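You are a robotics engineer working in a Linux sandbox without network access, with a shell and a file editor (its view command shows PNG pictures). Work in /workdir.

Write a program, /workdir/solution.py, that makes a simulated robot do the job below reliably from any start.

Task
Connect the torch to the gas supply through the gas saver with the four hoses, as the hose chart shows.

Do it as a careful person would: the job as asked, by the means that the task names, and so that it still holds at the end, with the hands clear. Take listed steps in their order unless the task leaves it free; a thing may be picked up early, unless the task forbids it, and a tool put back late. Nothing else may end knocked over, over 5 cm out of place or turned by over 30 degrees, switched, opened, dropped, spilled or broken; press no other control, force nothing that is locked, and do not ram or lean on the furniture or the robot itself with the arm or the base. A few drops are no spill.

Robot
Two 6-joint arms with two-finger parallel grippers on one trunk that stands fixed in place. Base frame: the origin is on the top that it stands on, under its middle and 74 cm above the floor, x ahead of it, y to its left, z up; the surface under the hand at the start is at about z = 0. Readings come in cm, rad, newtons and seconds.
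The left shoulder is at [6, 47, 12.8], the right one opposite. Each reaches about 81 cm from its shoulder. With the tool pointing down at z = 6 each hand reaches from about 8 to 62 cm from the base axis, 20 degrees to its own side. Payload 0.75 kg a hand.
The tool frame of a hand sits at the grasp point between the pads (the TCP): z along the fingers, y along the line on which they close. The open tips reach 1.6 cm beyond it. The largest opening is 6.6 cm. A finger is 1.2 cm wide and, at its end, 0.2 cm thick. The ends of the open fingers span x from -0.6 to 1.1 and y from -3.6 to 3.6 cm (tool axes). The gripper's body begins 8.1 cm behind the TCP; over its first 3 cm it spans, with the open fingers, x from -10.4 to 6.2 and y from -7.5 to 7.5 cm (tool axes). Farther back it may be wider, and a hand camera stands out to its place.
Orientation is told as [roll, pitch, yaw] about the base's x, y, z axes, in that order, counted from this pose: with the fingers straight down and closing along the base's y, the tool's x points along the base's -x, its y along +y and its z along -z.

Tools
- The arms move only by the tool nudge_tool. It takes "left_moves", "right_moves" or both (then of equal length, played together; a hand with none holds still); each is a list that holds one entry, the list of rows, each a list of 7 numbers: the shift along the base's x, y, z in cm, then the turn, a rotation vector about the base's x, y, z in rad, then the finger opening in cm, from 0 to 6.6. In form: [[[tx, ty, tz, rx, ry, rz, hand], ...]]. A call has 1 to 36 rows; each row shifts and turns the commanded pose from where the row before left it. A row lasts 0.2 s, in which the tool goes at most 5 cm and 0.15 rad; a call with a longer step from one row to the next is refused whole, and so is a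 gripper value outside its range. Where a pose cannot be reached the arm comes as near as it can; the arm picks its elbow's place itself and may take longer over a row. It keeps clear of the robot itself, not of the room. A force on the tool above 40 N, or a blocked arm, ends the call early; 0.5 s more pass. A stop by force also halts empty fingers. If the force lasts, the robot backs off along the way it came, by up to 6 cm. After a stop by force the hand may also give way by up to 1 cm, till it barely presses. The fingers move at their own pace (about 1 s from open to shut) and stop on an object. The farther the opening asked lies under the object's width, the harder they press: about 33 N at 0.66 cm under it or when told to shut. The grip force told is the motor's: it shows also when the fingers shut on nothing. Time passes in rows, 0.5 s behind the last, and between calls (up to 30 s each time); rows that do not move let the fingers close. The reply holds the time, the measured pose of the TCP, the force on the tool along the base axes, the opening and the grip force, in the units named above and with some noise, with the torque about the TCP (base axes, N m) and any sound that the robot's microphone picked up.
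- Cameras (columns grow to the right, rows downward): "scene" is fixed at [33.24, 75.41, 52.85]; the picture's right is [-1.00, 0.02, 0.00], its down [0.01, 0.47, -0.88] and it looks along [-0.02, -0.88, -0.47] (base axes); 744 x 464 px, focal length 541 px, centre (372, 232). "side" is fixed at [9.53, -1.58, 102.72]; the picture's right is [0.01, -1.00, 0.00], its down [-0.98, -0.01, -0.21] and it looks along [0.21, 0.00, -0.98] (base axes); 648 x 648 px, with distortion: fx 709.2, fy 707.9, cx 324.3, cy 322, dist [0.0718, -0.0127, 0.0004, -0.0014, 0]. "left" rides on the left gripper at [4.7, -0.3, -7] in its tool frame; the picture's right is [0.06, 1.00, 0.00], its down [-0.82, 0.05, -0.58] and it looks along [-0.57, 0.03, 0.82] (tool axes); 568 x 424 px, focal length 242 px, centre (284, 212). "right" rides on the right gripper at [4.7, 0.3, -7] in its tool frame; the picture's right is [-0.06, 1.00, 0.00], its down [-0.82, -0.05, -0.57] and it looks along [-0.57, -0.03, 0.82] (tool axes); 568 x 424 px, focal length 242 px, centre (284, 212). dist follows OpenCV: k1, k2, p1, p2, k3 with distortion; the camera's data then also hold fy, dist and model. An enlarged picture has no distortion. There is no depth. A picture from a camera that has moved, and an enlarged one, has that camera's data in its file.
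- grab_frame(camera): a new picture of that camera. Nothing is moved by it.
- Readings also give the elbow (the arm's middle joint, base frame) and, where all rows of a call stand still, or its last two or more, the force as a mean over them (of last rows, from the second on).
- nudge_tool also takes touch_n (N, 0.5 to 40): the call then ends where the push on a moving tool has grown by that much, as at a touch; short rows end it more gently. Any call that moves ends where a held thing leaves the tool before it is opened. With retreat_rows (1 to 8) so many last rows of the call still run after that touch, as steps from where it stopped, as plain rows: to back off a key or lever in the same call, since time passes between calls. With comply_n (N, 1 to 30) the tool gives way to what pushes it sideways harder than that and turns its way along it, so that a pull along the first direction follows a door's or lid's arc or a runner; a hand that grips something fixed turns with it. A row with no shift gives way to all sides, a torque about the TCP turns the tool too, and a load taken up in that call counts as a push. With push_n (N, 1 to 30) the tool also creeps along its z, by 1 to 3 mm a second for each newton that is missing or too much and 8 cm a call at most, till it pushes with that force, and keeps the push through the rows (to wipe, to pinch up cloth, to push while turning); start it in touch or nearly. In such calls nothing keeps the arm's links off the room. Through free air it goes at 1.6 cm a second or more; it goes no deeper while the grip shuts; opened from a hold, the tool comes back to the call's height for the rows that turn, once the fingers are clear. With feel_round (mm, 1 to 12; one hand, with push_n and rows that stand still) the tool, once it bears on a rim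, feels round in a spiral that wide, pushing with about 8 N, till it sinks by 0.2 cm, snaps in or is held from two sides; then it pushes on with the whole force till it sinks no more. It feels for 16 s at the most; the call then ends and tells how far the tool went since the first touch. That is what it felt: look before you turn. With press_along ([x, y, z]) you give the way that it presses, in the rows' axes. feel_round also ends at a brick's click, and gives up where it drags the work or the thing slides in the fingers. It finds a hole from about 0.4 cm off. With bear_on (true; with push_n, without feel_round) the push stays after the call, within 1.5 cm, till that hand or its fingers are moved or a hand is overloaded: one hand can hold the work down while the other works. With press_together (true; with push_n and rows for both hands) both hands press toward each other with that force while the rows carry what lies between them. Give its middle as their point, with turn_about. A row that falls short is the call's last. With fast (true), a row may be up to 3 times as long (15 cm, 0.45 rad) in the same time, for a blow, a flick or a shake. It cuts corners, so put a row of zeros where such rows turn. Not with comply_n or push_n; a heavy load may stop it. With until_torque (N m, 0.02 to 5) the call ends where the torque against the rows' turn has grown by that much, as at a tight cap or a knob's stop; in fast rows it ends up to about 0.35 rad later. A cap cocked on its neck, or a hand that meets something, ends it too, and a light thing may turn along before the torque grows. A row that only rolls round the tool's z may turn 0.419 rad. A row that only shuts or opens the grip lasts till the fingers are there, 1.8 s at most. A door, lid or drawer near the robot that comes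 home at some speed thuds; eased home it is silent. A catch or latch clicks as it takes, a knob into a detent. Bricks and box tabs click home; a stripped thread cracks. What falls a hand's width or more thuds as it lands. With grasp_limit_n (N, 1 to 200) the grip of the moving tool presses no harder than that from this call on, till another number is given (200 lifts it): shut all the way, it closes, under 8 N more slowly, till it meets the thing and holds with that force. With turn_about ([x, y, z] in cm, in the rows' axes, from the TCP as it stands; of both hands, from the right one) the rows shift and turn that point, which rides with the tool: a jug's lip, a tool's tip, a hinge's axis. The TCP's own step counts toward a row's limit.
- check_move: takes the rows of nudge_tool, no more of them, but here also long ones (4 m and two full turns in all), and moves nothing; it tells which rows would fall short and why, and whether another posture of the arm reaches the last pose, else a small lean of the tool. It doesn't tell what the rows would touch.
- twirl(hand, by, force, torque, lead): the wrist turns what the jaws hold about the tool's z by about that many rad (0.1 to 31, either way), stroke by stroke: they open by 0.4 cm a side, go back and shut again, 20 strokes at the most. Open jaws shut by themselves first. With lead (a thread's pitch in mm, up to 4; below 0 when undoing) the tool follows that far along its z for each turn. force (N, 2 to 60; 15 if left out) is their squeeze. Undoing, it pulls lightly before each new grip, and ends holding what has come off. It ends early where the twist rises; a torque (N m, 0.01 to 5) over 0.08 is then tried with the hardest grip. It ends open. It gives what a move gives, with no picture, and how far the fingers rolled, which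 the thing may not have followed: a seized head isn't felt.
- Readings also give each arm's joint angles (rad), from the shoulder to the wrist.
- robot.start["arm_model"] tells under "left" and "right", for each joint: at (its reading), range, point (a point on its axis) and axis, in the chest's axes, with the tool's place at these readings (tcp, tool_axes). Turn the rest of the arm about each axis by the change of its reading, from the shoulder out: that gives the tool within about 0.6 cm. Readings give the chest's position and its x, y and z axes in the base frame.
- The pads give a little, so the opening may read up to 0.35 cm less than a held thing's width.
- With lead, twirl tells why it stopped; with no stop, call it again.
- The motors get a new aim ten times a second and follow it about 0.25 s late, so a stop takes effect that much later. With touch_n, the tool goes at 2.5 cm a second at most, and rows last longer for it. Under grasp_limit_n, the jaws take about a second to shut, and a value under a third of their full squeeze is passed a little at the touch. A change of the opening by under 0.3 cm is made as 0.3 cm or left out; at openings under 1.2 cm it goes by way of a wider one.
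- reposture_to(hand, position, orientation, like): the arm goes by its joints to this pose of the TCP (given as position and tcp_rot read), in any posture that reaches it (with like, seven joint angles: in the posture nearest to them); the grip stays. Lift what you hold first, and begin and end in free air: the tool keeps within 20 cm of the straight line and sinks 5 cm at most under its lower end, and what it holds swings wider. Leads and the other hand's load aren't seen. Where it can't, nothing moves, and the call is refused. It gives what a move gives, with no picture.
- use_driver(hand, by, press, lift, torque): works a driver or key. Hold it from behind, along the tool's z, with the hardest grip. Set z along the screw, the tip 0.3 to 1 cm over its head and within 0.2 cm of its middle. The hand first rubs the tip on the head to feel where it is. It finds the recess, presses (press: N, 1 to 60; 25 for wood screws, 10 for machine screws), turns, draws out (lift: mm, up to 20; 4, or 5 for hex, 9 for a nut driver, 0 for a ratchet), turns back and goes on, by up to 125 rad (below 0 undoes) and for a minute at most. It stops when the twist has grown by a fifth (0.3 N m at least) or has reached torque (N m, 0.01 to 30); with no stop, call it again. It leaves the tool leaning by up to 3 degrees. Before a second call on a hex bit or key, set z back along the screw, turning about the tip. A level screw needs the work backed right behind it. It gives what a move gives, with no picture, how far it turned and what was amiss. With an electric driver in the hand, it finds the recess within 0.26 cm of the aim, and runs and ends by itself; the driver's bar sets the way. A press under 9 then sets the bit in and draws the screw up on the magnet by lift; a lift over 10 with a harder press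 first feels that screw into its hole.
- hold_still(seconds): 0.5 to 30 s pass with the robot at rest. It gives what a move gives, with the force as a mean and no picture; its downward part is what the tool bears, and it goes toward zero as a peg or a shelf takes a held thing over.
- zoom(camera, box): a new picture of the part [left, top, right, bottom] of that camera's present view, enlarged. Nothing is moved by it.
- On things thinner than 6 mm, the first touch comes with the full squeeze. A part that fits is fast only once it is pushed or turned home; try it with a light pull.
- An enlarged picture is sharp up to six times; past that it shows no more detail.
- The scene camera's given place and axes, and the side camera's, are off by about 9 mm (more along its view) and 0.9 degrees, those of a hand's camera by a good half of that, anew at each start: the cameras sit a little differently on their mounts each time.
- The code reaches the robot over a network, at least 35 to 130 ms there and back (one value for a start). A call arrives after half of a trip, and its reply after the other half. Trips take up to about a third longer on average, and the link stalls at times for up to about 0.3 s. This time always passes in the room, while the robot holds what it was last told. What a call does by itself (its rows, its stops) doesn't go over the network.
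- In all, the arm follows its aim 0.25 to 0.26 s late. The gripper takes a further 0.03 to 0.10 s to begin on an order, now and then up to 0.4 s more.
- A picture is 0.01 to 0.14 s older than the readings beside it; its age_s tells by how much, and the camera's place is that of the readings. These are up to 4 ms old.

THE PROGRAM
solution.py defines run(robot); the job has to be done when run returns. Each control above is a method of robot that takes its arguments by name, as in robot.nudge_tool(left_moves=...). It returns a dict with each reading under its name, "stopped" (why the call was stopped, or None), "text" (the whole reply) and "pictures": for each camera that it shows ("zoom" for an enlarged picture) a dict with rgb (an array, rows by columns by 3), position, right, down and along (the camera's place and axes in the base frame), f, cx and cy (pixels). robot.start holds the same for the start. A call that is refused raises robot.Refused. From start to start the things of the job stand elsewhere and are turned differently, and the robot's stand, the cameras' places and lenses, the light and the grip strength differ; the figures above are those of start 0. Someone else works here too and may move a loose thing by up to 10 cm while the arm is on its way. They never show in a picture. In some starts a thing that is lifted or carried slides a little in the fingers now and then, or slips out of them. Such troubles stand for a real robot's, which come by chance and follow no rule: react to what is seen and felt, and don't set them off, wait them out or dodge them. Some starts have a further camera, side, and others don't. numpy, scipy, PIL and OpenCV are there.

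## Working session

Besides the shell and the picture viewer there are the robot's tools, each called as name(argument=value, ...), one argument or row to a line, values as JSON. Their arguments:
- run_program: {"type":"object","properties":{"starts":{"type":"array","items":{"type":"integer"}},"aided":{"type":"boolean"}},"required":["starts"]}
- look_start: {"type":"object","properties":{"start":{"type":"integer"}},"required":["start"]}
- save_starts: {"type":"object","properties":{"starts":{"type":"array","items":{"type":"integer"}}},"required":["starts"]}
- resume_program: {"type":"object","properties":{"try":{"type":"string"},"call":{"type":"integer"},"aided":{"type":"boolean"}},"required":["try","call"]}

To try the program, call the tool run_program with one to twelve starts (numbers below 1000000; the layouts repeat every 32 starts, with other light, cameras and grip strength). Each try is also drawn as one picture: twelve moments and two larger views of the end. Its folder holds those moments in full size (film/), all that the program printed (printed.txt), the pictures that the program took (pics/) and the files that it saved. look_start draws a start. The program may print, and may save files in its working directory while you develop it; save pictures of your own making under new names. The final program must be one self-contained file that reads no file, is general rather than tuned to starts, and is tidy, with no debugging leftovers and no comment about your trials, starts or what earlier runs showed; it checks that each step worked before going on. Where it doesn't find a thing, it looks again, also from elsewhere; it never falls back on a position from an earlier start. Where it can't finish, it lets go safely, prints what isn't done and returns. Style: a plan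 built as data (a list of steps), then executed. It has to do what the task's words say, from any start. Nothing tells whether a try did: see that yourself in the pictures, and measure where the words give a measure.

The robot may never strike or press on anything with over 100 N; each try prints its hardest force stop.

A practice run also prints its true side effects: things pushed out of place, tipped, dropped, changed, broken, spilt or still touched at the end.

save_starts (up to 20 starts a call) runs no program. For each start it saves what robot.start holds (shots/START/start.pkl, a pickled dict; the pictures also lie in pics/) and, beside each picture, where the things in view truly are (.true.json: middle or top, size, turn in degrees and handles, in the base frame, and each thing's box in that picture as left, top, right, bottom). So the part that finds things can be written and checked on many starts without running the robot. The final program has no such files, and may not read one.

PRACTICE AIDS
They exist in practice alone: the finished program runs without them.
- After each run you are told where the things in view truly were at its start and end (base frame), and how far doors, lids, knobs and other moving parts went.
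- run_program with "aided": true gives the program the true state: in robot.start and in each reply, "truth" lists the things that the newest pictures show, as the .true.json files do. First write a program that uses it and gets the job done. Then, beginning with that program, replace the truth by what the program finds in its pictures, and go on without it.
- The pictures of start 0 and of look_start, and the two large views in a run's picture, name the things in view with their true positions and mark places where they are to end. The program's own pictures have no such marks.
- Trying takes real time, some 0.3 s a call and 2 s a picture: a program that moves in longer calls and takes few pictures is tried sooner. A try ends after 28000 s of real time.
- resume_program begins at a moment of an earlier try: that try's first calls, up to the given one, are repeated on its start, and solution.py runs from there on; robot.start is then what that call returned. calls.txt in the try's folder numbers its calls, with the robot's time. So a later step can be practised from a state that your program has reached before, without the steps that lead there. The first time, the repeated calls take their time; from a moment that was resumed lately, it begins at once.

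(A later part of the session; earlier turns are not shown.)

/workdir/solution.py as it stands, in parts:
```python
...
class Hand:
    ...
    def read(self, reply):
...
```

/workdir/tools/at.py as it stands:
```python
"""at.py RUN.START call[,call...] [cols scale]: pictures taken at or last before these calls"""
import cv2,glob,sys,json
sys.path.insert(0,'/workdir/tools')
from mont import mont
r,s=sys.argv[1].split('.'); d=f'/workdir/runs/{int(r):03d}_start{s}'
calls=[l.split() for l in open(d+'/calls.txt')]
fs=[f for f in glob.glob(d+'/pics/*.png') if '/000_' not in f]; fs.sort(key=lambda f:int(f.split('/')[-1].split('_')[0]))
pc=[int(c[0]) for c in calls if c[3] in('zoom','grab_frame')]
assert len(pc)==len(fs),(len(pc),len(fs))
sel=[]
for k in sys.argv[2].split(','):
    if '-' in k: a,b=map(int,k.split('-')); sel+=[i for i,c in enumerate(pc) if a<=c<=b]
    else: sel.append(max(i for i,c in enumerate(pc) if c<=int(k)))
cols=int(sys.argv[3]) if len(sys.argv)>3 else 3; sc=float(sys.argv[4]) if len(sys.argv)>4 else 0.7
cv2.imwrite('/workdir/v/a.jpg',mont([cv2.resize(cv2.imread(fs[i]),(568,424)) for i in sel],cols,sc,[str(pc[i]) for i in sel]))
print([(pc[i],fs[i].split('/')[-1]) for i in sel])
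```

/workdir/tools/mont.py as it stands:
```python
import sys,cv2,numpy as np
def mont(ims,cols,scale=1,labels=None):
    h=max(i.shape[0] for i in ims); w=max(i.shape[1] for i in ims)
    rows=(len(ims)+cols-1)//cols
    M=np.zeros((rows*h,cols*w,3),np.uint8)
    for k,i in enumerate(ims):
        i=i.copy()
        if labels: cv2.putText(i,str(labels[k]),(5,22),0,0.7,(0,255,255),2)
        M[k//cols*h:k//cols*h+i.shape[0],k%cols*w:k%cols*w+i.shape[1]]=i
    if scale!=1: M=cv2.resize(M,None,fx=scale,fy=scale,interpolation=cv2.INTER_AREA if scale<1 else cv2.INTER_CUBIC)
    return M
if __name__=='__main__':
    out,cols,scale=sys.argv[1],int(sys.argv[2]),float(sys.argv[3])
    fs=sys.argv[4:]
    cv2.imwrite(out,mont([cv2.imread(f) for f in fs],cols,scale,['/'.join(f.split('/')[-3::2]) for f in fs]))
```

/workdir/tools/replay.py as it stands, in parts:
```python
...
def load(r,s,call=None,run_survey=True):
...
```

run_program(
  starts=[224004,226657,229314,231976,234637,237299,239958,242617,245277,247904,250572,253233],
)

```text
start 224004: the program ran to its end; ended at 843 s after 613 calls; force stops 0; side effects: none; picture: runs/038_start224004/film.png
truly, at the start (base frame, cm): blue hose middle [19.1, 20.9, 0.7]; blue hose plug middle [30.0, 35.1, 0.9], turned -85.0 degrees; blue hose plug middle [33.3, 9.1, 0.9], turned -86.0 degrees; red hose middle [28.2, 9.7, 0.5]; red hose plug middle [37.1, 17.3, 0.9], turned -87.0 degrees; red hose plug middle [37.8, 2.8, 0.9], turned -88.0 degrees; blue hose middle [24.5, -11.4, 0.5]; blue hose plug middle [40.1, -2.1, 0.9], turned -101.0 degrees; blue hose plug middle [33.4, -26.3, 0.9], turned -102.0 degrees; red hose middle [24.3, -10.7, 0.5]; red hose plug middle [35.4, -8.0, 0.9], turned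 -117.0 degrees; red hose plug middle [30.0, -21.5, 0.9], turned -118.0 degrees; hose chart middle [62.5, 4.3, 14.8], turned -91.0 degrees; scrap tray middle [28.0, 54.0, 1.5], turned -90.0 degrees
truly, at the end (base frame, cm): blue hose middle [30.0, 21.3, 2.3]; blue hose plug middle [42.3, 34.5, 4.5], turned -90.0 degrees; blue hose plug middle [42.2, 8.0, 4.5], turned -91.0 degrees; red hose middle [33.0, 21.3, 3.7]; red hose plug middle [42.3, 28.5, 4.5], turned -90.0 degrees; red hose plug middle [42.3, 14.0, 4.5], turned -91.0 degrees; blue hose middle [30.0, -14.8, 2.3]; blue hose plug middle [42.3, -2.0, 4.5], turned -89.0 degrees; blue hose plug middle [42.3, -27.5, 4.5], turned -90.0 degrees; red hose middle [33.1, -15.2, 3.7]; red hose plug middle [42.3, -8.0, 4.5], turned -90.0 degrees; red hose plug middle [42.3, -22.5, 4.5], turned -90.0 degrees; scrap tray middle [28.0, 54.0, 1.5], turned -90.0 degrees
The four hoses are connected and all plugs are latched.

start 226657: the program ran to its end; ended at 798 s after 543 calls; force stops 0; side effects: none; picture: runs/038_start226657/film.png
truly, at the start (base frame, cm): blue hose middle [28.5, 18.5, 0.5]; blue hose plug middle [43.1, 29.6, 0.9], turned -99.0 degrees; blue hose plug middle [38.8, 3.4, 0.9], turned -99.0 degrees; red hose middle [25.7, 9.9, 0.9]; red hose plug middle [37.1, 11.2, 0.9], turned -123.0 degrees; red hose plug middle [29.8, -1.3, 0.9], turned -123.0 degrees; blue hose middle [24.1, -19.7, 0.5]; blue hose plug middle [37.2, -7.5, 0.9], turned -93.0 degrees; blue hose plug middle [36.0, -33.0, 0.9], turned -93.0 degrees; red hose middle [24.8, -19.9, 0.5]; red hose plug middle [33.4, -11.9, 0.9], turned -85.0 degrees; red hose plug middle [34.6, -26.4, 0.9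], turned -85.0 degrees; hose chart middle [65.8, 3.2, 14.8], turned -87.0 degrees
truly, at the end (base frame, cm): blue hose middle [35.0, 16.4, 2.3]; blue hose plug middle [47.3, 29.5, 4.5], turned -91.0 degrees; blue hose plug middle [47.2, 3.0, 4.5], turned -91.0 degrees; red hose middle [38.0, 16.4, 3.8]; red hose plug middle [47.3, 23.5, 4.5], turned -90.0 degrees; red hose plug middle [47.3, 9.0, 4.5], turned -91.0 degrees; blue hose middle [35.0, -19.8, 2.3]; blue hose plug middle [47.3, -7.0, 4.5], turned -89.0 degrees; blue hose plug middle [47.3, -32.5, 4.5], turned -90.0 degrees; red hose middle [38.1, -20.3, 3.6]; red hose plug middle [47.3, -13.0, 4.5], turned -90.0 degrees; red hose plug middle [47.3, -27.5, 4.5], turned -89.0 degrees; scrap tray middle [33.0, 49.0, 1.5], turned -90.0 degrees; brown diaphragm middle [41.0, 60.0, 0.9], turned -90.0 degrees
The four hoses are connected and all plugs are latched.

start 229314: the program ran to its end; ended at 895 s after 618 calls; force stops 0; side effects: none; picture: runs/038_start229314/film.png
truly, at the start (base frame, cm): blue hose middle [22.6, 16.0, 0.5]; blue hose plug middle [36.0, 28.5, 0.9], turned -94.0 degrees; blue hose plug middle [34.2, 2.0, 0.9], turned -93.0 degrees; red hose middle [20.1, 15.6, 1.1]; red hose plug middle [26.9, 24.7, 0.9], turned -73.0 degrees; red hose plug middle [30.5, 14.2, 0.9], turned -57.0 degrees; blue hose middle [17.3, -22.3, 0.7]; blue hose plug middle [28.0, -7.5, 0.9], turned -78.0 degrees; blue hose plug middle [31.3, -32.8, 0.9], turned -80.0 degrees; red hose middle [20.2, -12.2, 0.5]; red hose plug middle [28.6, -4.2, 0.9], turned -84.0 degrees; red hose plug middle [30.3, -17.9, 0.9], turned -81.0 degrees; hose chart middle [55.2, -2.1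, 14.8], turned -92.0 degrees
truly, at the end (base frame, cm): blue hose middle [25.0, 16.2, 2.3]; blue hose plug middle [37.3, 29.5, 4.5], turned -90.0 degrees; blue hose plug middle [37.3, 3.0, 4.5], turned -90.0 degrees; red hose middle [28.0, 16.4, 3.8]; red hose plug middle [37.3, 23.5, 4.5], turned -91.0 degrees; red hose plug middle [37.3, 9.0, 4.5], turned -91.0 degrees; blue hose middle [25.0, -19.8, 2.3]; blue hose plug middle [37.3, -7.0, 4.5], turned -90.0 degrees; blue hose plug middle [37.3, -32.5, 4.5], turned -90.0 degrees; red hose middle [28.2, -20.2, 2.9]; red hose plug middle [37.2, -13.0, 4.4], turned -90.0 degrees; red hose plug middle [37.3, -27.5, 4.5], turned -90.0 degrees; scrap tray middle [23.0, 49.0, 1.5], turned -90.0 degrees; hose chart middle [55.2, -2.1, 14.8], turned -92.0 degrees
Could not yet plug a hose into the blue socket of the supply: its plug had to be drawn clear first.
Could not yet plug a hose into the blue socket of the gas saver OUT: the right hand did not get to its place.
Could not yet plug a hose into the blue socket of the gas saver OUT: its plug had to be drawn clear first.
The four hoses are connected and all plugs are latched.

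start 231976: the program ran to its end; ended at 1249 s after 864 calls; force stops 0; side effects: none; picture: runs/038_start231976/film.png
truly, at the start (base frame, cm): blue hose middle [24.8, 19.7, 0.7]; blue hose plug middle [40.0, 30.3, 0.9], turned -98.0 degrees; blue hose plug middle [34.1, 3.5, 0.9], turned -106.0 degrees; red hose middle [22.7, 15.5, 0.8]; red hose plug middle [30.5, 24.5, 0.9], turned -76.0 degrees; red hose plug middle [32.9, 10.8, 0.9], turned -74.0 degrees; blue hose middle [22.7, -23.8, 0.5]; blue hose plug middle [32.6, -8.9, 0.9], turned -79.0 degrees; blue hose plug middle [37.4, -34.0, 0.9], turned -79.0 degrees; red hose middle [29.5, -16.3, 1.3]; red hose plug middle [40.0, -9.8, 0.9], turned -100.0 degrees; red hose plug middle [37.5, -24.1, 0.9], turned -100.0 degrees; hose chart middle [61.2, -7.5, 14.8], turned -89.0 degrees
truly, at the end (base frame, cm): blue hose middle [31.4, 18.7, 2.6]; blue hose plug middle [42.3, 29.5, 4.5], turned -90.0 degrees; blue hose plug middle [42.2, 3.0, 4.5], turned -90.0 degrees; red hose middle [33.2, 16.2, 2.8]; red hose plug middle [42.3, 23.5, 4.5], turned -91.0 degrees; red hose plug middle [42.3, 9.0, 4.5], turned -91.0 degrees; blue hose middle [30.0, -19.8, 2.3]; blue hose plug middle [42.3, -7.0, 4.5], turned -89.0 degrees; blue hose plug middle [42.3, -32.5, 4.5], turned -90.0 degrees; red hose middle [33.1, -21.3, 4.2]; red hose plug middle [42.3, -13.0, 4.5], turned -90.0 degrees; red hose plug middle [42.3, -27.5, 4.5], turned -90.0 degrees; scrap tray middle [27.3, 49.3, 1.5], turned -94.0 degrees; brown diaphragm middle [36.0, 60.0, 0.9], turned -90.0 degrees; hose chart middle [61.2, -7.5, 14.8], turned -89.0 degrees
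Could not yet plug a hose into the red socket of the gas saver IN: the red hose is not clear to see.
Could not yet plug a hose into the blue socket of the supply: its plug had to be drawn clear first.
Could not yet plug a hose into the red socket of the gas saver IN: its plug had to be drawn clear first.
Could not yet plug a hose into the blue socket of the supply: the blue hose lies too near the sockets there.
Could not yet plug a hose into the blue socket of the supply: its plug had to be drawn clear first.
The four hoses are connected and all plugs are latched.

start 234637: the program ran to its end; ended at 878 s after 602 calls; force stops 0; side effects: none; picture: runs/038_start234637/film.png
truly, at the start (base frame, cm): blue hose middle [25.2, 11.5, 0.5]; blue hose plug middle [39.3, 23.1, 0.9], turned -97.0 degrees; blue hose plug middle [36.0, -3.2, 0.9], turned -97.0 degrees; red hose middle [36.2, 3.5, 1.7]; red hose plug middle [46.1, 9.2, 0.9], turned -98.0 degrees; red hose plug middle [44.2, -5.1, 0.9], turned -98.0 degrees; blue hose middle [23.2, -22.9, 0.5]; blue hose plug middle [37.4, -12.1, 0.9], turned -98.0 degrees; blue hose plug middle [33.7, -37.4, 0.9], turned -98.0 degrees; red hose middle [34.3, -20.4, 0.5]; red hose plug middle [45.7, -17.7, 0.9], turned -115.0 degrees; red hose plug middle [39.7, -30.9, 0.9], turned -115.0 degrees; hose chart middle [64.7, -5.3, 14.8], turned -94.0 degrees; scrap tray middle [33.0, 44.0, 1.5], turned -90.0 degrees
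truly, at the end (base frame, cm): blue hose middle [35.0, 11.3, 2.3]; blue hose plug middle [47.3, 24.5, 4.5], turned -90.0 degrees; blue hose plug middle [47.3, -2.0, 4.5], turned -90.0 degrees; red hose middle [38.1, 11.8, 4.5]; red hose plug middle [47.3, 18.5, 4.5], turned -90.0 degrees; red hose plug middle [47.3, 4.0, 4.5], turned -91.0 degrees; blue hose middle [35.0, -24.8, 2.3]; blue hose plug middle [47.3, -12.0, 4.5], turned -90.0 degrees; blue hose plug middle [47.2, -37.5, 4.5], turned -90.0 degrees; red hose middle [38.0, -25.2, 3.8]; red hose plug middle [47.3, -18.0, 4.5], turned -90.0 degrees; red hose plug middle [47.3, -32.5, 4.5], turned -90.0 degrees; scrap tray middle [33.0, 44.0, 1.5], turned -90.0 degrees; brown diaphragm middle [41.0, 55.0, 0.9], turned -90.0 degrees
Could not yet plug a hose into the red socket of the gas saver IN: its plug had to be drawn clear first.
The four hoses are connected and all plugs are latched.

start 237299: the program ran to its end; ended at 845 s after 594 calls; force stops 0; side effects: none; picture: runs/038_start237299/film.png
truly, at the start (base frame, cm): blue hose middle [22.9, 13.7, 0.5]; blue hose plug middle [31.0, 29.4, 0.9], turned -79.0 degrees; blue hose plug middle [38.9, 4.2, 0.9], turned -73.0 degrees; red hose middle [23.5, 20.7, 0.5]; red hose plug middle [35.2, 22.1, 0.9], turned -122.0 degrees; red hose plug middle [27.5, 9.7, 0.9], turned -120.0 degrees; blue hose middle [14.9, -16.3, 0.5]; blue hose plug middle [28.6, -4.8, 0.9], turned -95.0 degrees; blue hose plug middle [26.2, -30.2, 0.9], turned -95.0 degrees; red hose middle [31.5, -21.6, 0.5]; red hose plug middle [35.5, -10.5, 0.9], turned -57.0 degrees; red hose plug middle [43.3, -22.7, 0.9], turned -57.0 degrees; hose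 chart middle [62.6, -5.6, 14.8], turned -91.0 degrees
truly, at the end (base frame, cm): blue hose middle [30.0, 16.3, 2.3]; blue hose plug middle [42.3, 29.5, 4.5], turned -90.0 degrees; blue hose plug middle [42.3, 3.1, 4.5], turned -91.0 degrees; red hose middle [33.0, 16.2, 3.9]; red hose plug middle [42.2, 23.5, 4.5], turned -89.0 degrees; red hose plug middle [42.3, 9.0, 4.5], turned -90.0 degrees; blue hose middle [30.0, -19.7, 2.3]; blue hose plug middle [42.2, -7.0, 4.5], turned -90.0 degrees; blue hose plug middle [42.3, -32.5, 4.5], turned -90.0 degrees; red hose middle [33.0, -20.2, 3.8]; red hose plug middle [42.3, -13.0, 4.5], turned -90.0 degrees; red hose plug middle [42.3, -27.5, 4.5], turned -90.0 degrees; scrap tray middle [28.0, 49.0, 1.5], turned -90.0 degrees; new diaphragm middle [19.0, 60.0, 0.9], turned -90.0 degrees
Could not yet plug a hose into the red socket of the torch: its plug had to be drawn clear first.
The four hoses are connected and all plugs are latched.

start 239958: the program ran to its end; ended at 775 s after 547 calls; force stops 0; side effects: none; picture: runs/038_start239958/film.png
truly, at the start (base frame, cm): blue hose middle [28.2, 19.2, 0.5]; blue hose plug middle [37.0, 35.1, 0.9], turned -75.0 degrees; blue hose plug middle [43.7, 9.5, 0.9], turned -75.0 degrees; red hose middle [27.6, 23.7, 0.5]; red hose plug middle [39.2, 25.8, 0.9], turned -118.0 degrees; red hose plug middle [32.4, 13.0, 0.9], turned -118.0 degrees; blue hose middle [26.3, -16.9, 0.5]; blue hose plug middle [35.7, -1.7, 0.9], turned -77.0 degrees; blue hose plug middle [41.3, -26.6, 0.9], turned -77.0 degrees; red hose middle [33.6, -15.1, 0.5]; red hose plug middle [42.2, -7.1, 0.9], turned -85.0 degrees; red hose plug middle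 [43.5, -21.5, 0.9], turned -85.0 degrees; hose chart middle [68.1, 8.0, 14.8], turned -90.0 degrees; scrap tray middle [33.0, 54.0, 1.5], turned -90.0 degrees
truly, at the end (base frame, cm): blue hose middle [35.0, 21.3, 2.3]; blue hose plug middle [47.3, 34.5, 4.5], turned -90.0 degrees; blue hose plug middle [47.2, 8.1, 4.5], turned -91.0 degrees; red hose middle [38.0, 21.2, 3.7]; red hose plug middle [47.3, 28.5, 4.5], turned -90.0 degrees; red hose plug middle [47.3, 14.0, 4.5], turned -90.0 degrees; blue hose middle [35.0, -14.8, 2.3]; blue hose plug middle [47.3, -2.0, 4.5], turned -89.0 degrees; blue hose plug middle [47.3, -27.5, 4.5], turned -90.0 degrees; red hose middle [38.1, -15.2, 3.7]; red hose plug middle [47.3, -8.0, 4.5], turned -90.0 degrees; red hose plug middle [47.3, -22.5, 4.5], turned -90.0 degrees; scrap tray middle [33.0, 54.0, 1.5], turned -90.0 degrees
The four hoses are connected and all plugs are latched.

start 242617: the program ran to its end; ended at 1056 s after 690 calls; force stops 0; side effects: none; picture: runs/038_start242617/film.png
truly, at the start (base frame, cm): blue hose middle [20.7, 10.3, 0.5]; blue hose plug middle [33.3, 23.5, 0.9], turned -90.0 degrees; blue hose plug middle [33.2, -3.0, 0.9], turned -90.0 degrees; red hose middle [35.1, 14.3, 0.5]; red hose plug middle [44.6, 21.3, 0.9], turned -92.0 degrees; red hose plug middle [44.2, 6.8, 0.9], turned -91.0 degrees; blue hose middle [36.3, -21.5, 0.5]; blue hose plug middle [42.5, -5.5, 0.9], turned -70.0 degrees; blue hose plug middle [51.2, -29.5, 0.9], turned -70.0 degrees; red hose middle [19.6, -16.1, 0.5]; red hose plug middle [27.2, -7.1, 0.9], turned -78.0 degrees; red hose plug middle [30.1, -21.3, 0.9], turned -78.0 degrees; hose chart middle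 [67.0, -5.8, 14.8], turned -89.0 degrees; scrap tray middle [33.0, 44.0, 1.5], turned -90.0 degrees
truly, at the end (base frame, cm): blue hose middle [35.0, 11.2, 2.2]; blue hose plug middle [47.3, 24.5, 4.5], turned -90.0 degrees; blue hose plug middle [47.3, -2.0, 4.5], turned -89.0 degrees; red hose middle [38.1, 11.3, 3.7]; red hose plug middle [47.3, 18.5, 4.5], turned -91.0 degrees; red hose plug middle [47.3, 4.0, 4.5], turned -91.0 degrees; blue hose middle [36.1, -24.9, 2.4]; blue hose plug middle [47.3, -12.0, 4.5], turned -90.0 degrees; blue hose plug middle [47.3, -37.5, 4.5], turned -90.0 degrees; red hose middle [38.1, -25.2, 3.5]; red hose plug middle [47.3, -18.0, 4.5], turned -90.0 degrees; red hose plug middle [47.3, -32.5, 4.4], turned -90.0 degrees; scrap tray middle [33.0, 44.0, 1.5], turned -90.0 degrees; brown diaphragm middle [41.0, 55.0, 0.9], turned -90.0 degrees
Could not yet plug a hose into the red socket of the supply: its plug had to be drawn clear first.
Could not yet plug a hose into the red socket of the gas saver OUT: its plug had to be drawn clear first.
Could not yet plug a hose into the blue socket of the torch: its plug had to be drawn clear first.
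Could not yet plug a hose into the blue socket of the torch: its plug had to be drawn clear first.
The four hoses are connected and all plugs are latched.

start 245277: the program ran to its end; ended at 872 s after 582 calls; force stops 0; side effects: none; picture: runs/038_start245277/film.png
truly, at the start (base frame, cm): blue hose middle [23.3, 20.8, 0.5]; blue hose plug middle [34.7, 34.5, 0.9], turned -90.0 degrees; blue hose plug middle [36.8, 8.0, 0.9], turned -86.0 degrees; red hose middle [25.0, 27.2, 0.5]; red hose plug middle [36.8, 27.2, 0.9], turned -129.0 degrees; red hose plug middle [27.8, 15.8, 0.9], turned -126.0 degrees; blue hose middle [22.3, -14.7, 0.5]; blue hose plug middle [34.9, -2.0, 0.9], turned -90.0 degrees; blue hose plug middle [34.8, -27.5, 0.9], turned -90.0 degrees; red hose middle [22.6, -8.0, 0.8]; red hose plug middle [25.9, 3.2, 0.9], turned -55.0 degrees; red hose plug middle [34.4, -8.5, 0.9], turned -55.0 degrees; hose chart middle [61.3, 6.0, 14.8], turned -91.0 degrees
truly, at the end (base frame, cm): blue hose middle [30.0, 21.2, 2.3]; blue hose plug middle [42.2, 34.5, 4.5], turned -90.0 degrees; blue hose plug middle [42.3, 8.0, 4.5], turned -90.0 degrees; red hose middle [33.1, 21.2, 3.8]; red hose plug middle [42.3, 28.5, 4.5], turned -90.0 degrees; red hose plug middle [42.3, 14.0, 4.5], turned -90.0 degrees; blue hose middle [30.0, -14.8, 2.3]; blue hose plug middle [42.3, -2.0, 4.5], turned -90.0 degrees; blue hose plug middle [42.3, -27.5, 4.5], turned -90.0 degrees; red hose middle [33.1, -15.3, 3.7]; red hose plug middle [42.3, -8.0, 4.5], turned -89.0 degrees; red hose plug middle [42.3, -22.5, 4.5], turned -90.0 degrees; scrap tray middle [28.0, 54.0, 1.5], turned -90.0 degrees; hose chart middle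 [61.3, 6.0, 14.8], turned -91.0 degrees
The four hoses are connected and all plugs are latched.

start 247904: the program ran to its end; ended at 812 s after 566 calls; force stops 0; side effects: none; picture: runs/038_start247904/film.png
truly, at the start (base frame, cm): blue hose middle [17.5, 11.0, 0.5]; blue hose plug middle [26.2, 27.1, 0.9], turned -75.0 degrees; blue hose plug middle [33.0, 1.4, 0.9], turned -75.0 degrees; red hose middle [31.1, 18.5, 0.5]; red hose plug middle [39.6, 26.6, 0.9], turned -85.0 degrees; red hose plug middle [41.0, 12.2, 0.9], turned -84.0 degrees; blue hose middle [23.9, -25.8, 0.7]; blue hose plug middle [30.7, -8.9, 0.9], turned -63.0 degrees; blue hose plug middle [40.0, -32.1, 0.9], turned -64.0 degrees; red hose middle [18.7, -11.9, 0.5]; red hose plug middle [27.6, -3.3, 0.9], turned -79.0 degrees; red hose plug middle [28.1, -17.6, 0.9], turned -78.0 degrees; hose chart middle [61.2, -5.8, 14.8], turned -89.0 degrees
truly, at the end (base frame, cm): blue hose middle [30.0, 16.5, 2.3]; blue hose plug middle [42.3, 29.5, 4.5], turned -90.0 degrees; blue hose plug middle [42.3, 3.0, 4.5], turned -90.0 degrees; red hose middle [33.0, 16.3, 3.7]; red hose plug middle [42.3, 23.5, 4.5], turned -90.0 degrees; red hose plug middle [42.2, 9.1, 4.5], turned -91.0 degrees; blue hose middle [31.5, -19.3, 2.9]; blue hose plug middle [42.3, -7.0, 4.5], turned -90.0 degrees; blue hose plug middle [42.3, -32.5, 4.5], turned -90.0 degrees; red hose middle [33.1, -20.2, 3.2]; red hose plug middle [42.3, -13.0, 4.5], turned -90.0 degrees; red hose plug middle [42.3, -27.5, 4.5], turned -90.0 degrees; scrap tray middle [28.0, 49.0, 1.5], turned -90.0 degrees; brown diaphragm middle [36.0, 60.0, 0.9], turned -90.0 degrees; hose chart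 middle [61.2, -5.8, 14.8], turned -89.0 degrees
Could not yet plug a hose into the red socket of the supply: its plug had to be drawn clear first.
The four hoses are connected and all plugs are latched.

start 250572: the program ran to its end; ended at 855 s after 599 calls; force stops 0; side effects: none; picture: runs/038_start250572/film.png
truly, at the start (base frame, cm): blue hose middle [20.8, 18.6, 0.6]; blue hose plug middle [36.1, 28.1, 0.9], turned -107.0 degrees; blue hose plug middle [28.9, 1.0, 1.0], turned -116.0 degrees; red hose middle [30.4, 9.6, 0.9]; red hose plug middle [40.3, 15.5, 0.9], turned -95.0 degrees; red hose plug middle [39.0, 1.0, 0.9], turned -95.0 degrees; blue hose middle [25.0, -6.7, 0.6]; blue hose plug middle [38.1, 5.2, 0.9], turned -96.0 degrees; blue hose plug middle [36.4, -21.7, 1.0], turned -102.0 degrees; red hose middle [34.9, -22.2, 0.5]; red hose plug middle [46.5, -20.4, 0.9], turned -119.0 degrees; red hose plug middle [39.4, -33.0, 0.9], turned -120.0 degrees; hose chart middle [62.1, -3.5, 14.8], turned -89.0 degrees
truly, at the end (base frame, cm): blue hose middle [29.9, 16.2, 2.3]; blue hose plug middle [42.2, 29.5, 4.5], turned -90.0 degrees; blue hose plug middle [42.2, 3.1, 4.5], turned -91.0 degrees; red hose middle [33.0, 16.7, 4.2]; red hose plug middle [42.3, 23.5, 4.5], turned -90.0 degrees; red hose plug middle [42.3, 9.0, 4.5], turned -90.0 degrees; blue hose middle [30.1, -19.8, 2.2]; blue hose plug middle [42.3, -7.0, 4.5], turned -90.0 degrees; blue hose plug middle [42.3, -32.5, 4.5], turned -90.0 degrees; red hose middle [33.1, -20.3, 3.7]; red hose plug middle [42.3, -13.0, 4.5], turned -90.0 degrees; red hose plug middle [42.3, -27.5, 4.5], turned -90.0 degrees; scrap tray middle [28.0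, 49.0, 1.5], turned -90.0 degrees; brown diaphragm middle [36.0, 60.0, 0.9], turned -90.0 degrees
Could not yet plug a hose into the red socket of the gas saver OUT: its plug had to be drawn clear first.
Could not yet plug a hose into the red socket of the torch: its plug had to be drawn clear first.
The four hoses are connected and all plugs are latched.

start 253233: the program ran to its end; ended at 781 s after 542 calls; force stops 0; side effects: none; picture: runs/038_start253233/film.png
truly, at the start (base frame, cm): blue hose middle [15.0, 1.9, 0.5]; blue hose plug middle [23.3, 19.5, 0.9], turned -67.0 degrees; blue hose plug middle [30.4, -8.4, 0.9], turned -77.0 degrees; red hose middle [20.3, 9.9, 0.5]; red hose plug middle [31.9, 12.6, 0.9], turned -113.0 degrees; red hose plug middle [25.6, -0.4, 0.9], turned -115.0 degrees; blue hose middle [20.2, -25.6, 0.5]; blue hose plug middle [35.5, -16.3, 0.9], turned -104.0 degrees; blue hose plug middle [29.1, -41.0, 0.9], turned -104.0 degrees; red hose middle [27.8, -32.7, 0.5]; red hose plug middle [32.6, -22.0, 0.9], turned -62.0 degrees; red hose plug middle [39.3, -34.8, 0.9], turned -62.0 degrees; brown diaphragm middle [36.0, 50.0, 0.9], turned -90.0 degrees; scrap tray middle [28.0, 39.0, 1.5], turned -90.0 degrees; new diaphragm middle [19.0, 50.0, 0.9], turned -90.0 degrees; leaflet middle [56.8, 67.0, 13.3], turned -90.0 degrees
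truly, at the end (base frame, cm): blue hose middle [30.0, 6.2, 2.3]; blue hose plug middle [42.3, 19.5, 4.5], turned -90.0 degrees; blue hose plug middle [42.3, -7.0, 4.5], turned -89.0 degrees; red hose middle [33.1, 6.3, 3.7]; red hose plug middle [42.3, 13.6, 4.5], turned -91.0 degrees; red hose plug middle [42.3, -1.0, 4.5], turned -90.0 degrees; blue hose middle [30.1, -29.8, 2.3]; blue hose plug middle [42.3, -17.0, 4.5], turned -90.0 degrees; blue hose plug middle [42.3, -42.5, 4.5], turned -90.0 degrees; red hose middle [33.1, -30.2, 3.7]; red hose plug middle [42.3, -23.0, 4.5], turned -90.0 degrees; red hose plug middle [42.3, -37.5, 4.5], turned -90.0 degrees; scrap tray middle [28.0, 39.0, 1.5], turned -90.0 degrees; brown diaphragm middle [36.0, 50.0, 0.9], turned -90.0 degrees; new diaphragm middle [19.0, 50.0, 0.9], turned -90.0 degrees; hose chart middle [61.4, -11.5, 14.8], turned -86.0 degrees
The four hoses are connected and all plugs are latched.
```

```bash
cd /workdir && python - <<'E'
import glob,json,numpy as np
d='runs/038_start231976'
calls=[l.split() for l in open(d+'/calls.txt')]
fs=[f for f in glob.glob(d+'/pics/*.png') if '/000_' not in f]; fs.sort(key=lambda f:int(f.split('/')[-1].split('_')[0]))
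pc=[int(c[0]) for c in calls if c[3] in('zoom','grab_frame')]
for c,f in zip(pc,fs):
    p=json.load(open(f[:-4]+'.json'))
    if c>90 and p['position'][1]>31: print(c,f.split('/')[-1],np.round(p['position'],1),end=' | ')
E
```

```text
608 663_zoom.png [27.8 32.2 17.6] | 610 665_zoom.png [30.6 31.3  9.7] | 688 745_zoom.png [30.9 33.6 17.3] | 759 818_zoom.png [33.9 31.2 10. ] | 783 843_zoom.png [27.6 38.5 18. ] | 785 845_zoom.png [30.2 38.9 10.4] | 787 847_zoom.png [30.3 38.9  8.8] | 792 852_zoom.png [29.9 38.9 13.2] | 
```

```bash
cd /workdir && grep grab_frame runs/038_start231976/calls.txt | awk '$1>560{printf "%s ",$1}'; python tools/at.py 38.231976 $(grep grab_frame runs/038_start231976/calls.txt | awk '$1>585' | awk 'NR%6==2{printf "%s,",$1}' | sed 's/,$//') 4 0.6
```

```text
566 568 570 573 575 577 580 582 584 587 589 591 594 596 598 601 603 605 620 622 624 627 629 631 634 636 638 641 643 645 648 650 652 655 657 659 674 676 678 681 683 685 692 694 696 699 701 703 743 745 747 750 752 754 769 771 773 776 778 780 826 828 830 833 835 837 [(589, '643_right.png'), (603, '658_right.png'), (629, '684_right.png'), (643, '699_right.png'), (657, '713_right.png'), (683, '740_right.png'), (701, '759_right.png'), (752, '811_right.png'), (778, '838_right.png'), (835, '896_right.png')]
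```

View /workdir/v/a.jpg

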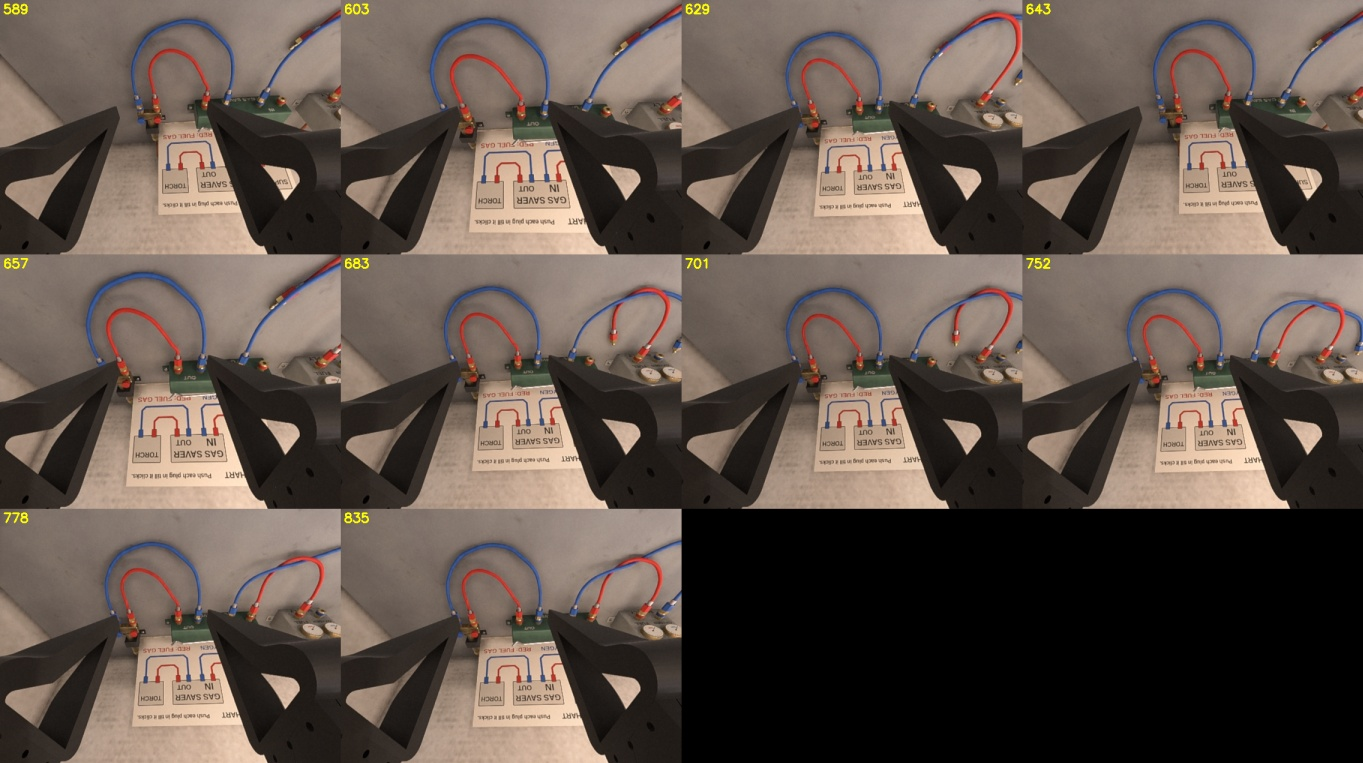

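```bash
cd /workdir && python tools/at.py 38.231976 566,620,674,743,769,826 3 0.7
```

```text
[(566, '620_left.png'), (620, '675_left.png'), (674, '731_left.png'), (743, '802_left.png'), (769, '829_left.png'), (826, '887_left.png')]
```

View /workdir/v/a.jpg

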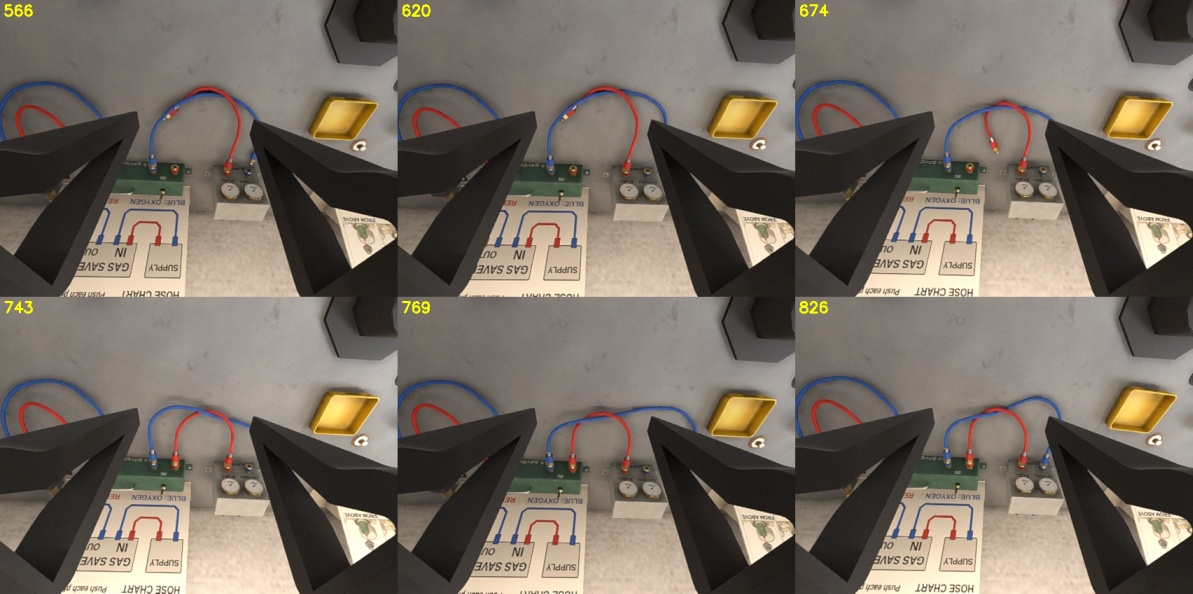

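```bash
cd /workdir && cmp solution.py final_v4.py 2>&1; ls -la solution.py; wc -l solution.py; python3 -c "import ast;ast.parse(open('solution.py').read());print('parses')"; grep -nE "open\(|pickle|truth|imwrite|np\.save|np\.load|\.json|DEBUG" solution.py; sed -n 1,70p solution.py; tail -n 70 solution.py
```

```text
-rw-r--r-- 1 agent agent 69618 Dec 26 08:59 solution.py
1411 solution.py
parses
"""Connects the torch to the gas supply through the gas saver with the four hoses.

The hand cameras find the sockets and the plugs and follow each hose from end to end. Each plug is taken by its
hexagon, brought before its socket by sight, felt into the bore and pushed till it clicks. Lengths are in cm.
"""
import itertools
from dataclasses import dataclass, field, replace
from functools import cached_property, partial
from typing import Callable

import cv2
import numpy as np
from scipy.ndimage import gaussian_filter1d
from scipy.optimize import least_squares
from scipy.spatial.transform import Rotation

X, Y, Z = np.eye(3)

# The pairs of sockets from left to right, and which of them the hose chart joins, like colour to like.
PORTS = ('supply', 'gas saver IN', 'gas saver OUT', 'torch')
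CHART = (('supply', 'gas saver IN'), ('gas saver OUT', 'torch'))
COLOURS = ('red', 'blue')

# A plug's frame lies in the middle of its coloured hexagon, a socket's in its face; x runs the way the plug goes in.
HEX_R, BODY_END, NUT_END, TIP_END, FERRULE_R, FERRULE_END, HOSE_R = 1.0, 1.05, 1.95, 3.35, 0.56, -2.25, 0.4
BORE_R, RING_R, BARREL_R, COLLAR_R, COLLAR_FRONT, COLLAR_BACK = 0.445, 0.513, 1.02, 1.145, 0.36, 1.15
PLUG_HEIGHT, SOCKET_HEIGHT, SUPPLY_HEIGHT = 0.87, 4.5, 15.5
HOME_DEPTH, LATCHED_DEPTH = 1.35, 1.3
HOSE_LENGTH, HOSE_STEP = {'red': 28.7, 'blue': 46.3}, 0.7

# How red, green and blue change from a part to what lies beside it.
TINT = {'red': np.array([0.63, -1.0, 0.37]), 'blue': np.array([-0.7, 0.0, 0.7])}
BRASS, LIGHT, ANY = np.array([0.5, 0.5, -1.0]), np.ones(3) / 3, np.zeros(3)

TOOL_DOWN = np.diag([-1.0, 1.0, -1.0])
PINCH = np.array([0.35, 0.0, 1.0])
TILT, TRAVEL_HEIGHT = 0.3, 12.5
WRIST_BACK, ARM_LINK, ARM_REACH, WALL_BEYOND_ROW = 20.0, 30.2, 59.5, 22.5
WRIST_ROLL, SHOULDER_GIVE, TRUNK_SLOPE = 2.8, 0.14, 0.28
PLUG_TRIES = 12


class Setback(Exception):
    """A step did not work out and has to be begun anew."""


# ---------------------------------------------------------------- geometry

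def norm(v):
    return np.linalg.norm(v, axis=-1)


def unit(v):
    return v / np.maximum(norm(v)[..., None], 1e-9)


def turn(vector):
    return Rotation.from_rotvec(vector).as_matrix()


def turn_of(R):
    return Rotation.from_matrix(R).as_rotvec()


def swing(a, b):
    """The shortest turn that takes the direction a to the direction b."""
    across = np.cross(a, b)
    return turn(unit(across) * np.arctan2(norm(across), a @ b))


def plug_in(bench, socket):
    try:
        hand = fetch_and_insert(bench, socket) if socket.state == 'empty' else socket.hands()[0]
        plug = inspect(hand, socket)
        if socket.state != 'home':
            push_again(hand, socket, plug)
            inspect(hand, socket)
        if socket.state != 'home':
            raise Setback('the plug has not latched')
        hand.park()
    finally:
        socket.attempts += 1
        bench.ends, bench.checked = [], set()


def check(bench, socket):
    hand = socket.hands()[0]
    for other in bench.hands:
        if other is not hand:
            other.park()
    inspect(hand, socket)
    if socket.state != 'home':
        raise Setback('the plug has come loose')
    bench.checked.add(socket)


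def make_plan(bench):
    plan = [Step(0, f'calibrate the {hand.name} camera', hand.learn_camera,
                 lambda hand=hand: hand.calibrated, vital=True)
            for hand in bench.hands]
    plan += [Step(1, f'find the sockets before the {hand.name} hand', partial(bench.find_sockets, hand),
                  lambda hand=hand: any(hand in socket.poses for socket in bench.sockets.values()), vital=True)
             for hand in bench.hands]
    plan += [Step(2, 'find the hoses', bench.survey, lambda: bool(bench.ends), vital=True)]
    plan += [Step(3, f'plug a hose into {socket}', partial(plug_in, bench, socket),
                  lambda socket=socket: socket.state == 'home', partial(bench.burden, socket), tries=PLUG_TRIES)
             for socket in bench.sockets.values()]
    plan += [Step(4, f'check the plug in {socket}', partial(check, bench, socket),
                  lambda socket=socket: socket in bench.checked or socket.state != 'home')
             for socket in bench.sockets.values()]
    return plan


def clear_hands(robot, hands):
    for hand in hands:
        try:
            hand.let_go()
        except (Setback, robot.Refused) as why:
            print(f'The {hand.name} hand is not at its rest: {why}.')


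def run(robot):
    bench = Bench([Hand(robot, name) for name in ('left', 'right')])
    plan = make_plan(bench)
    while not any(step.vital and not step.tries for step in plan):
        due = [step for step in plan if step.tries and not step.done()]
        if not due:
            break
        step = min((step for step in due if step.stage == due[0].stage), key=lambda step: step.burden())
        try:
            step.action()
        except (Setback, ValueError, robot.Refused) as why:
            print(f'Could not yet {step.aim}: {why}.')
            step.tries -= 1
            clear_hands(robot, bench.hands)
    clear_hands(robot, bench.hands)
    left = [step.aim for step in plan if not step.done()]
    left += [f'see a hose run from {socket} to {bench.partner(socket)}' for socket in bench.sockets.values()
             if socket.port in (link[0] for link in CHART) and not bench.joined(socket)]
    print('Not done: ' + '; '.join(left) + '.' if left else 'The four hoses are connected and all plugs are latched.')
```

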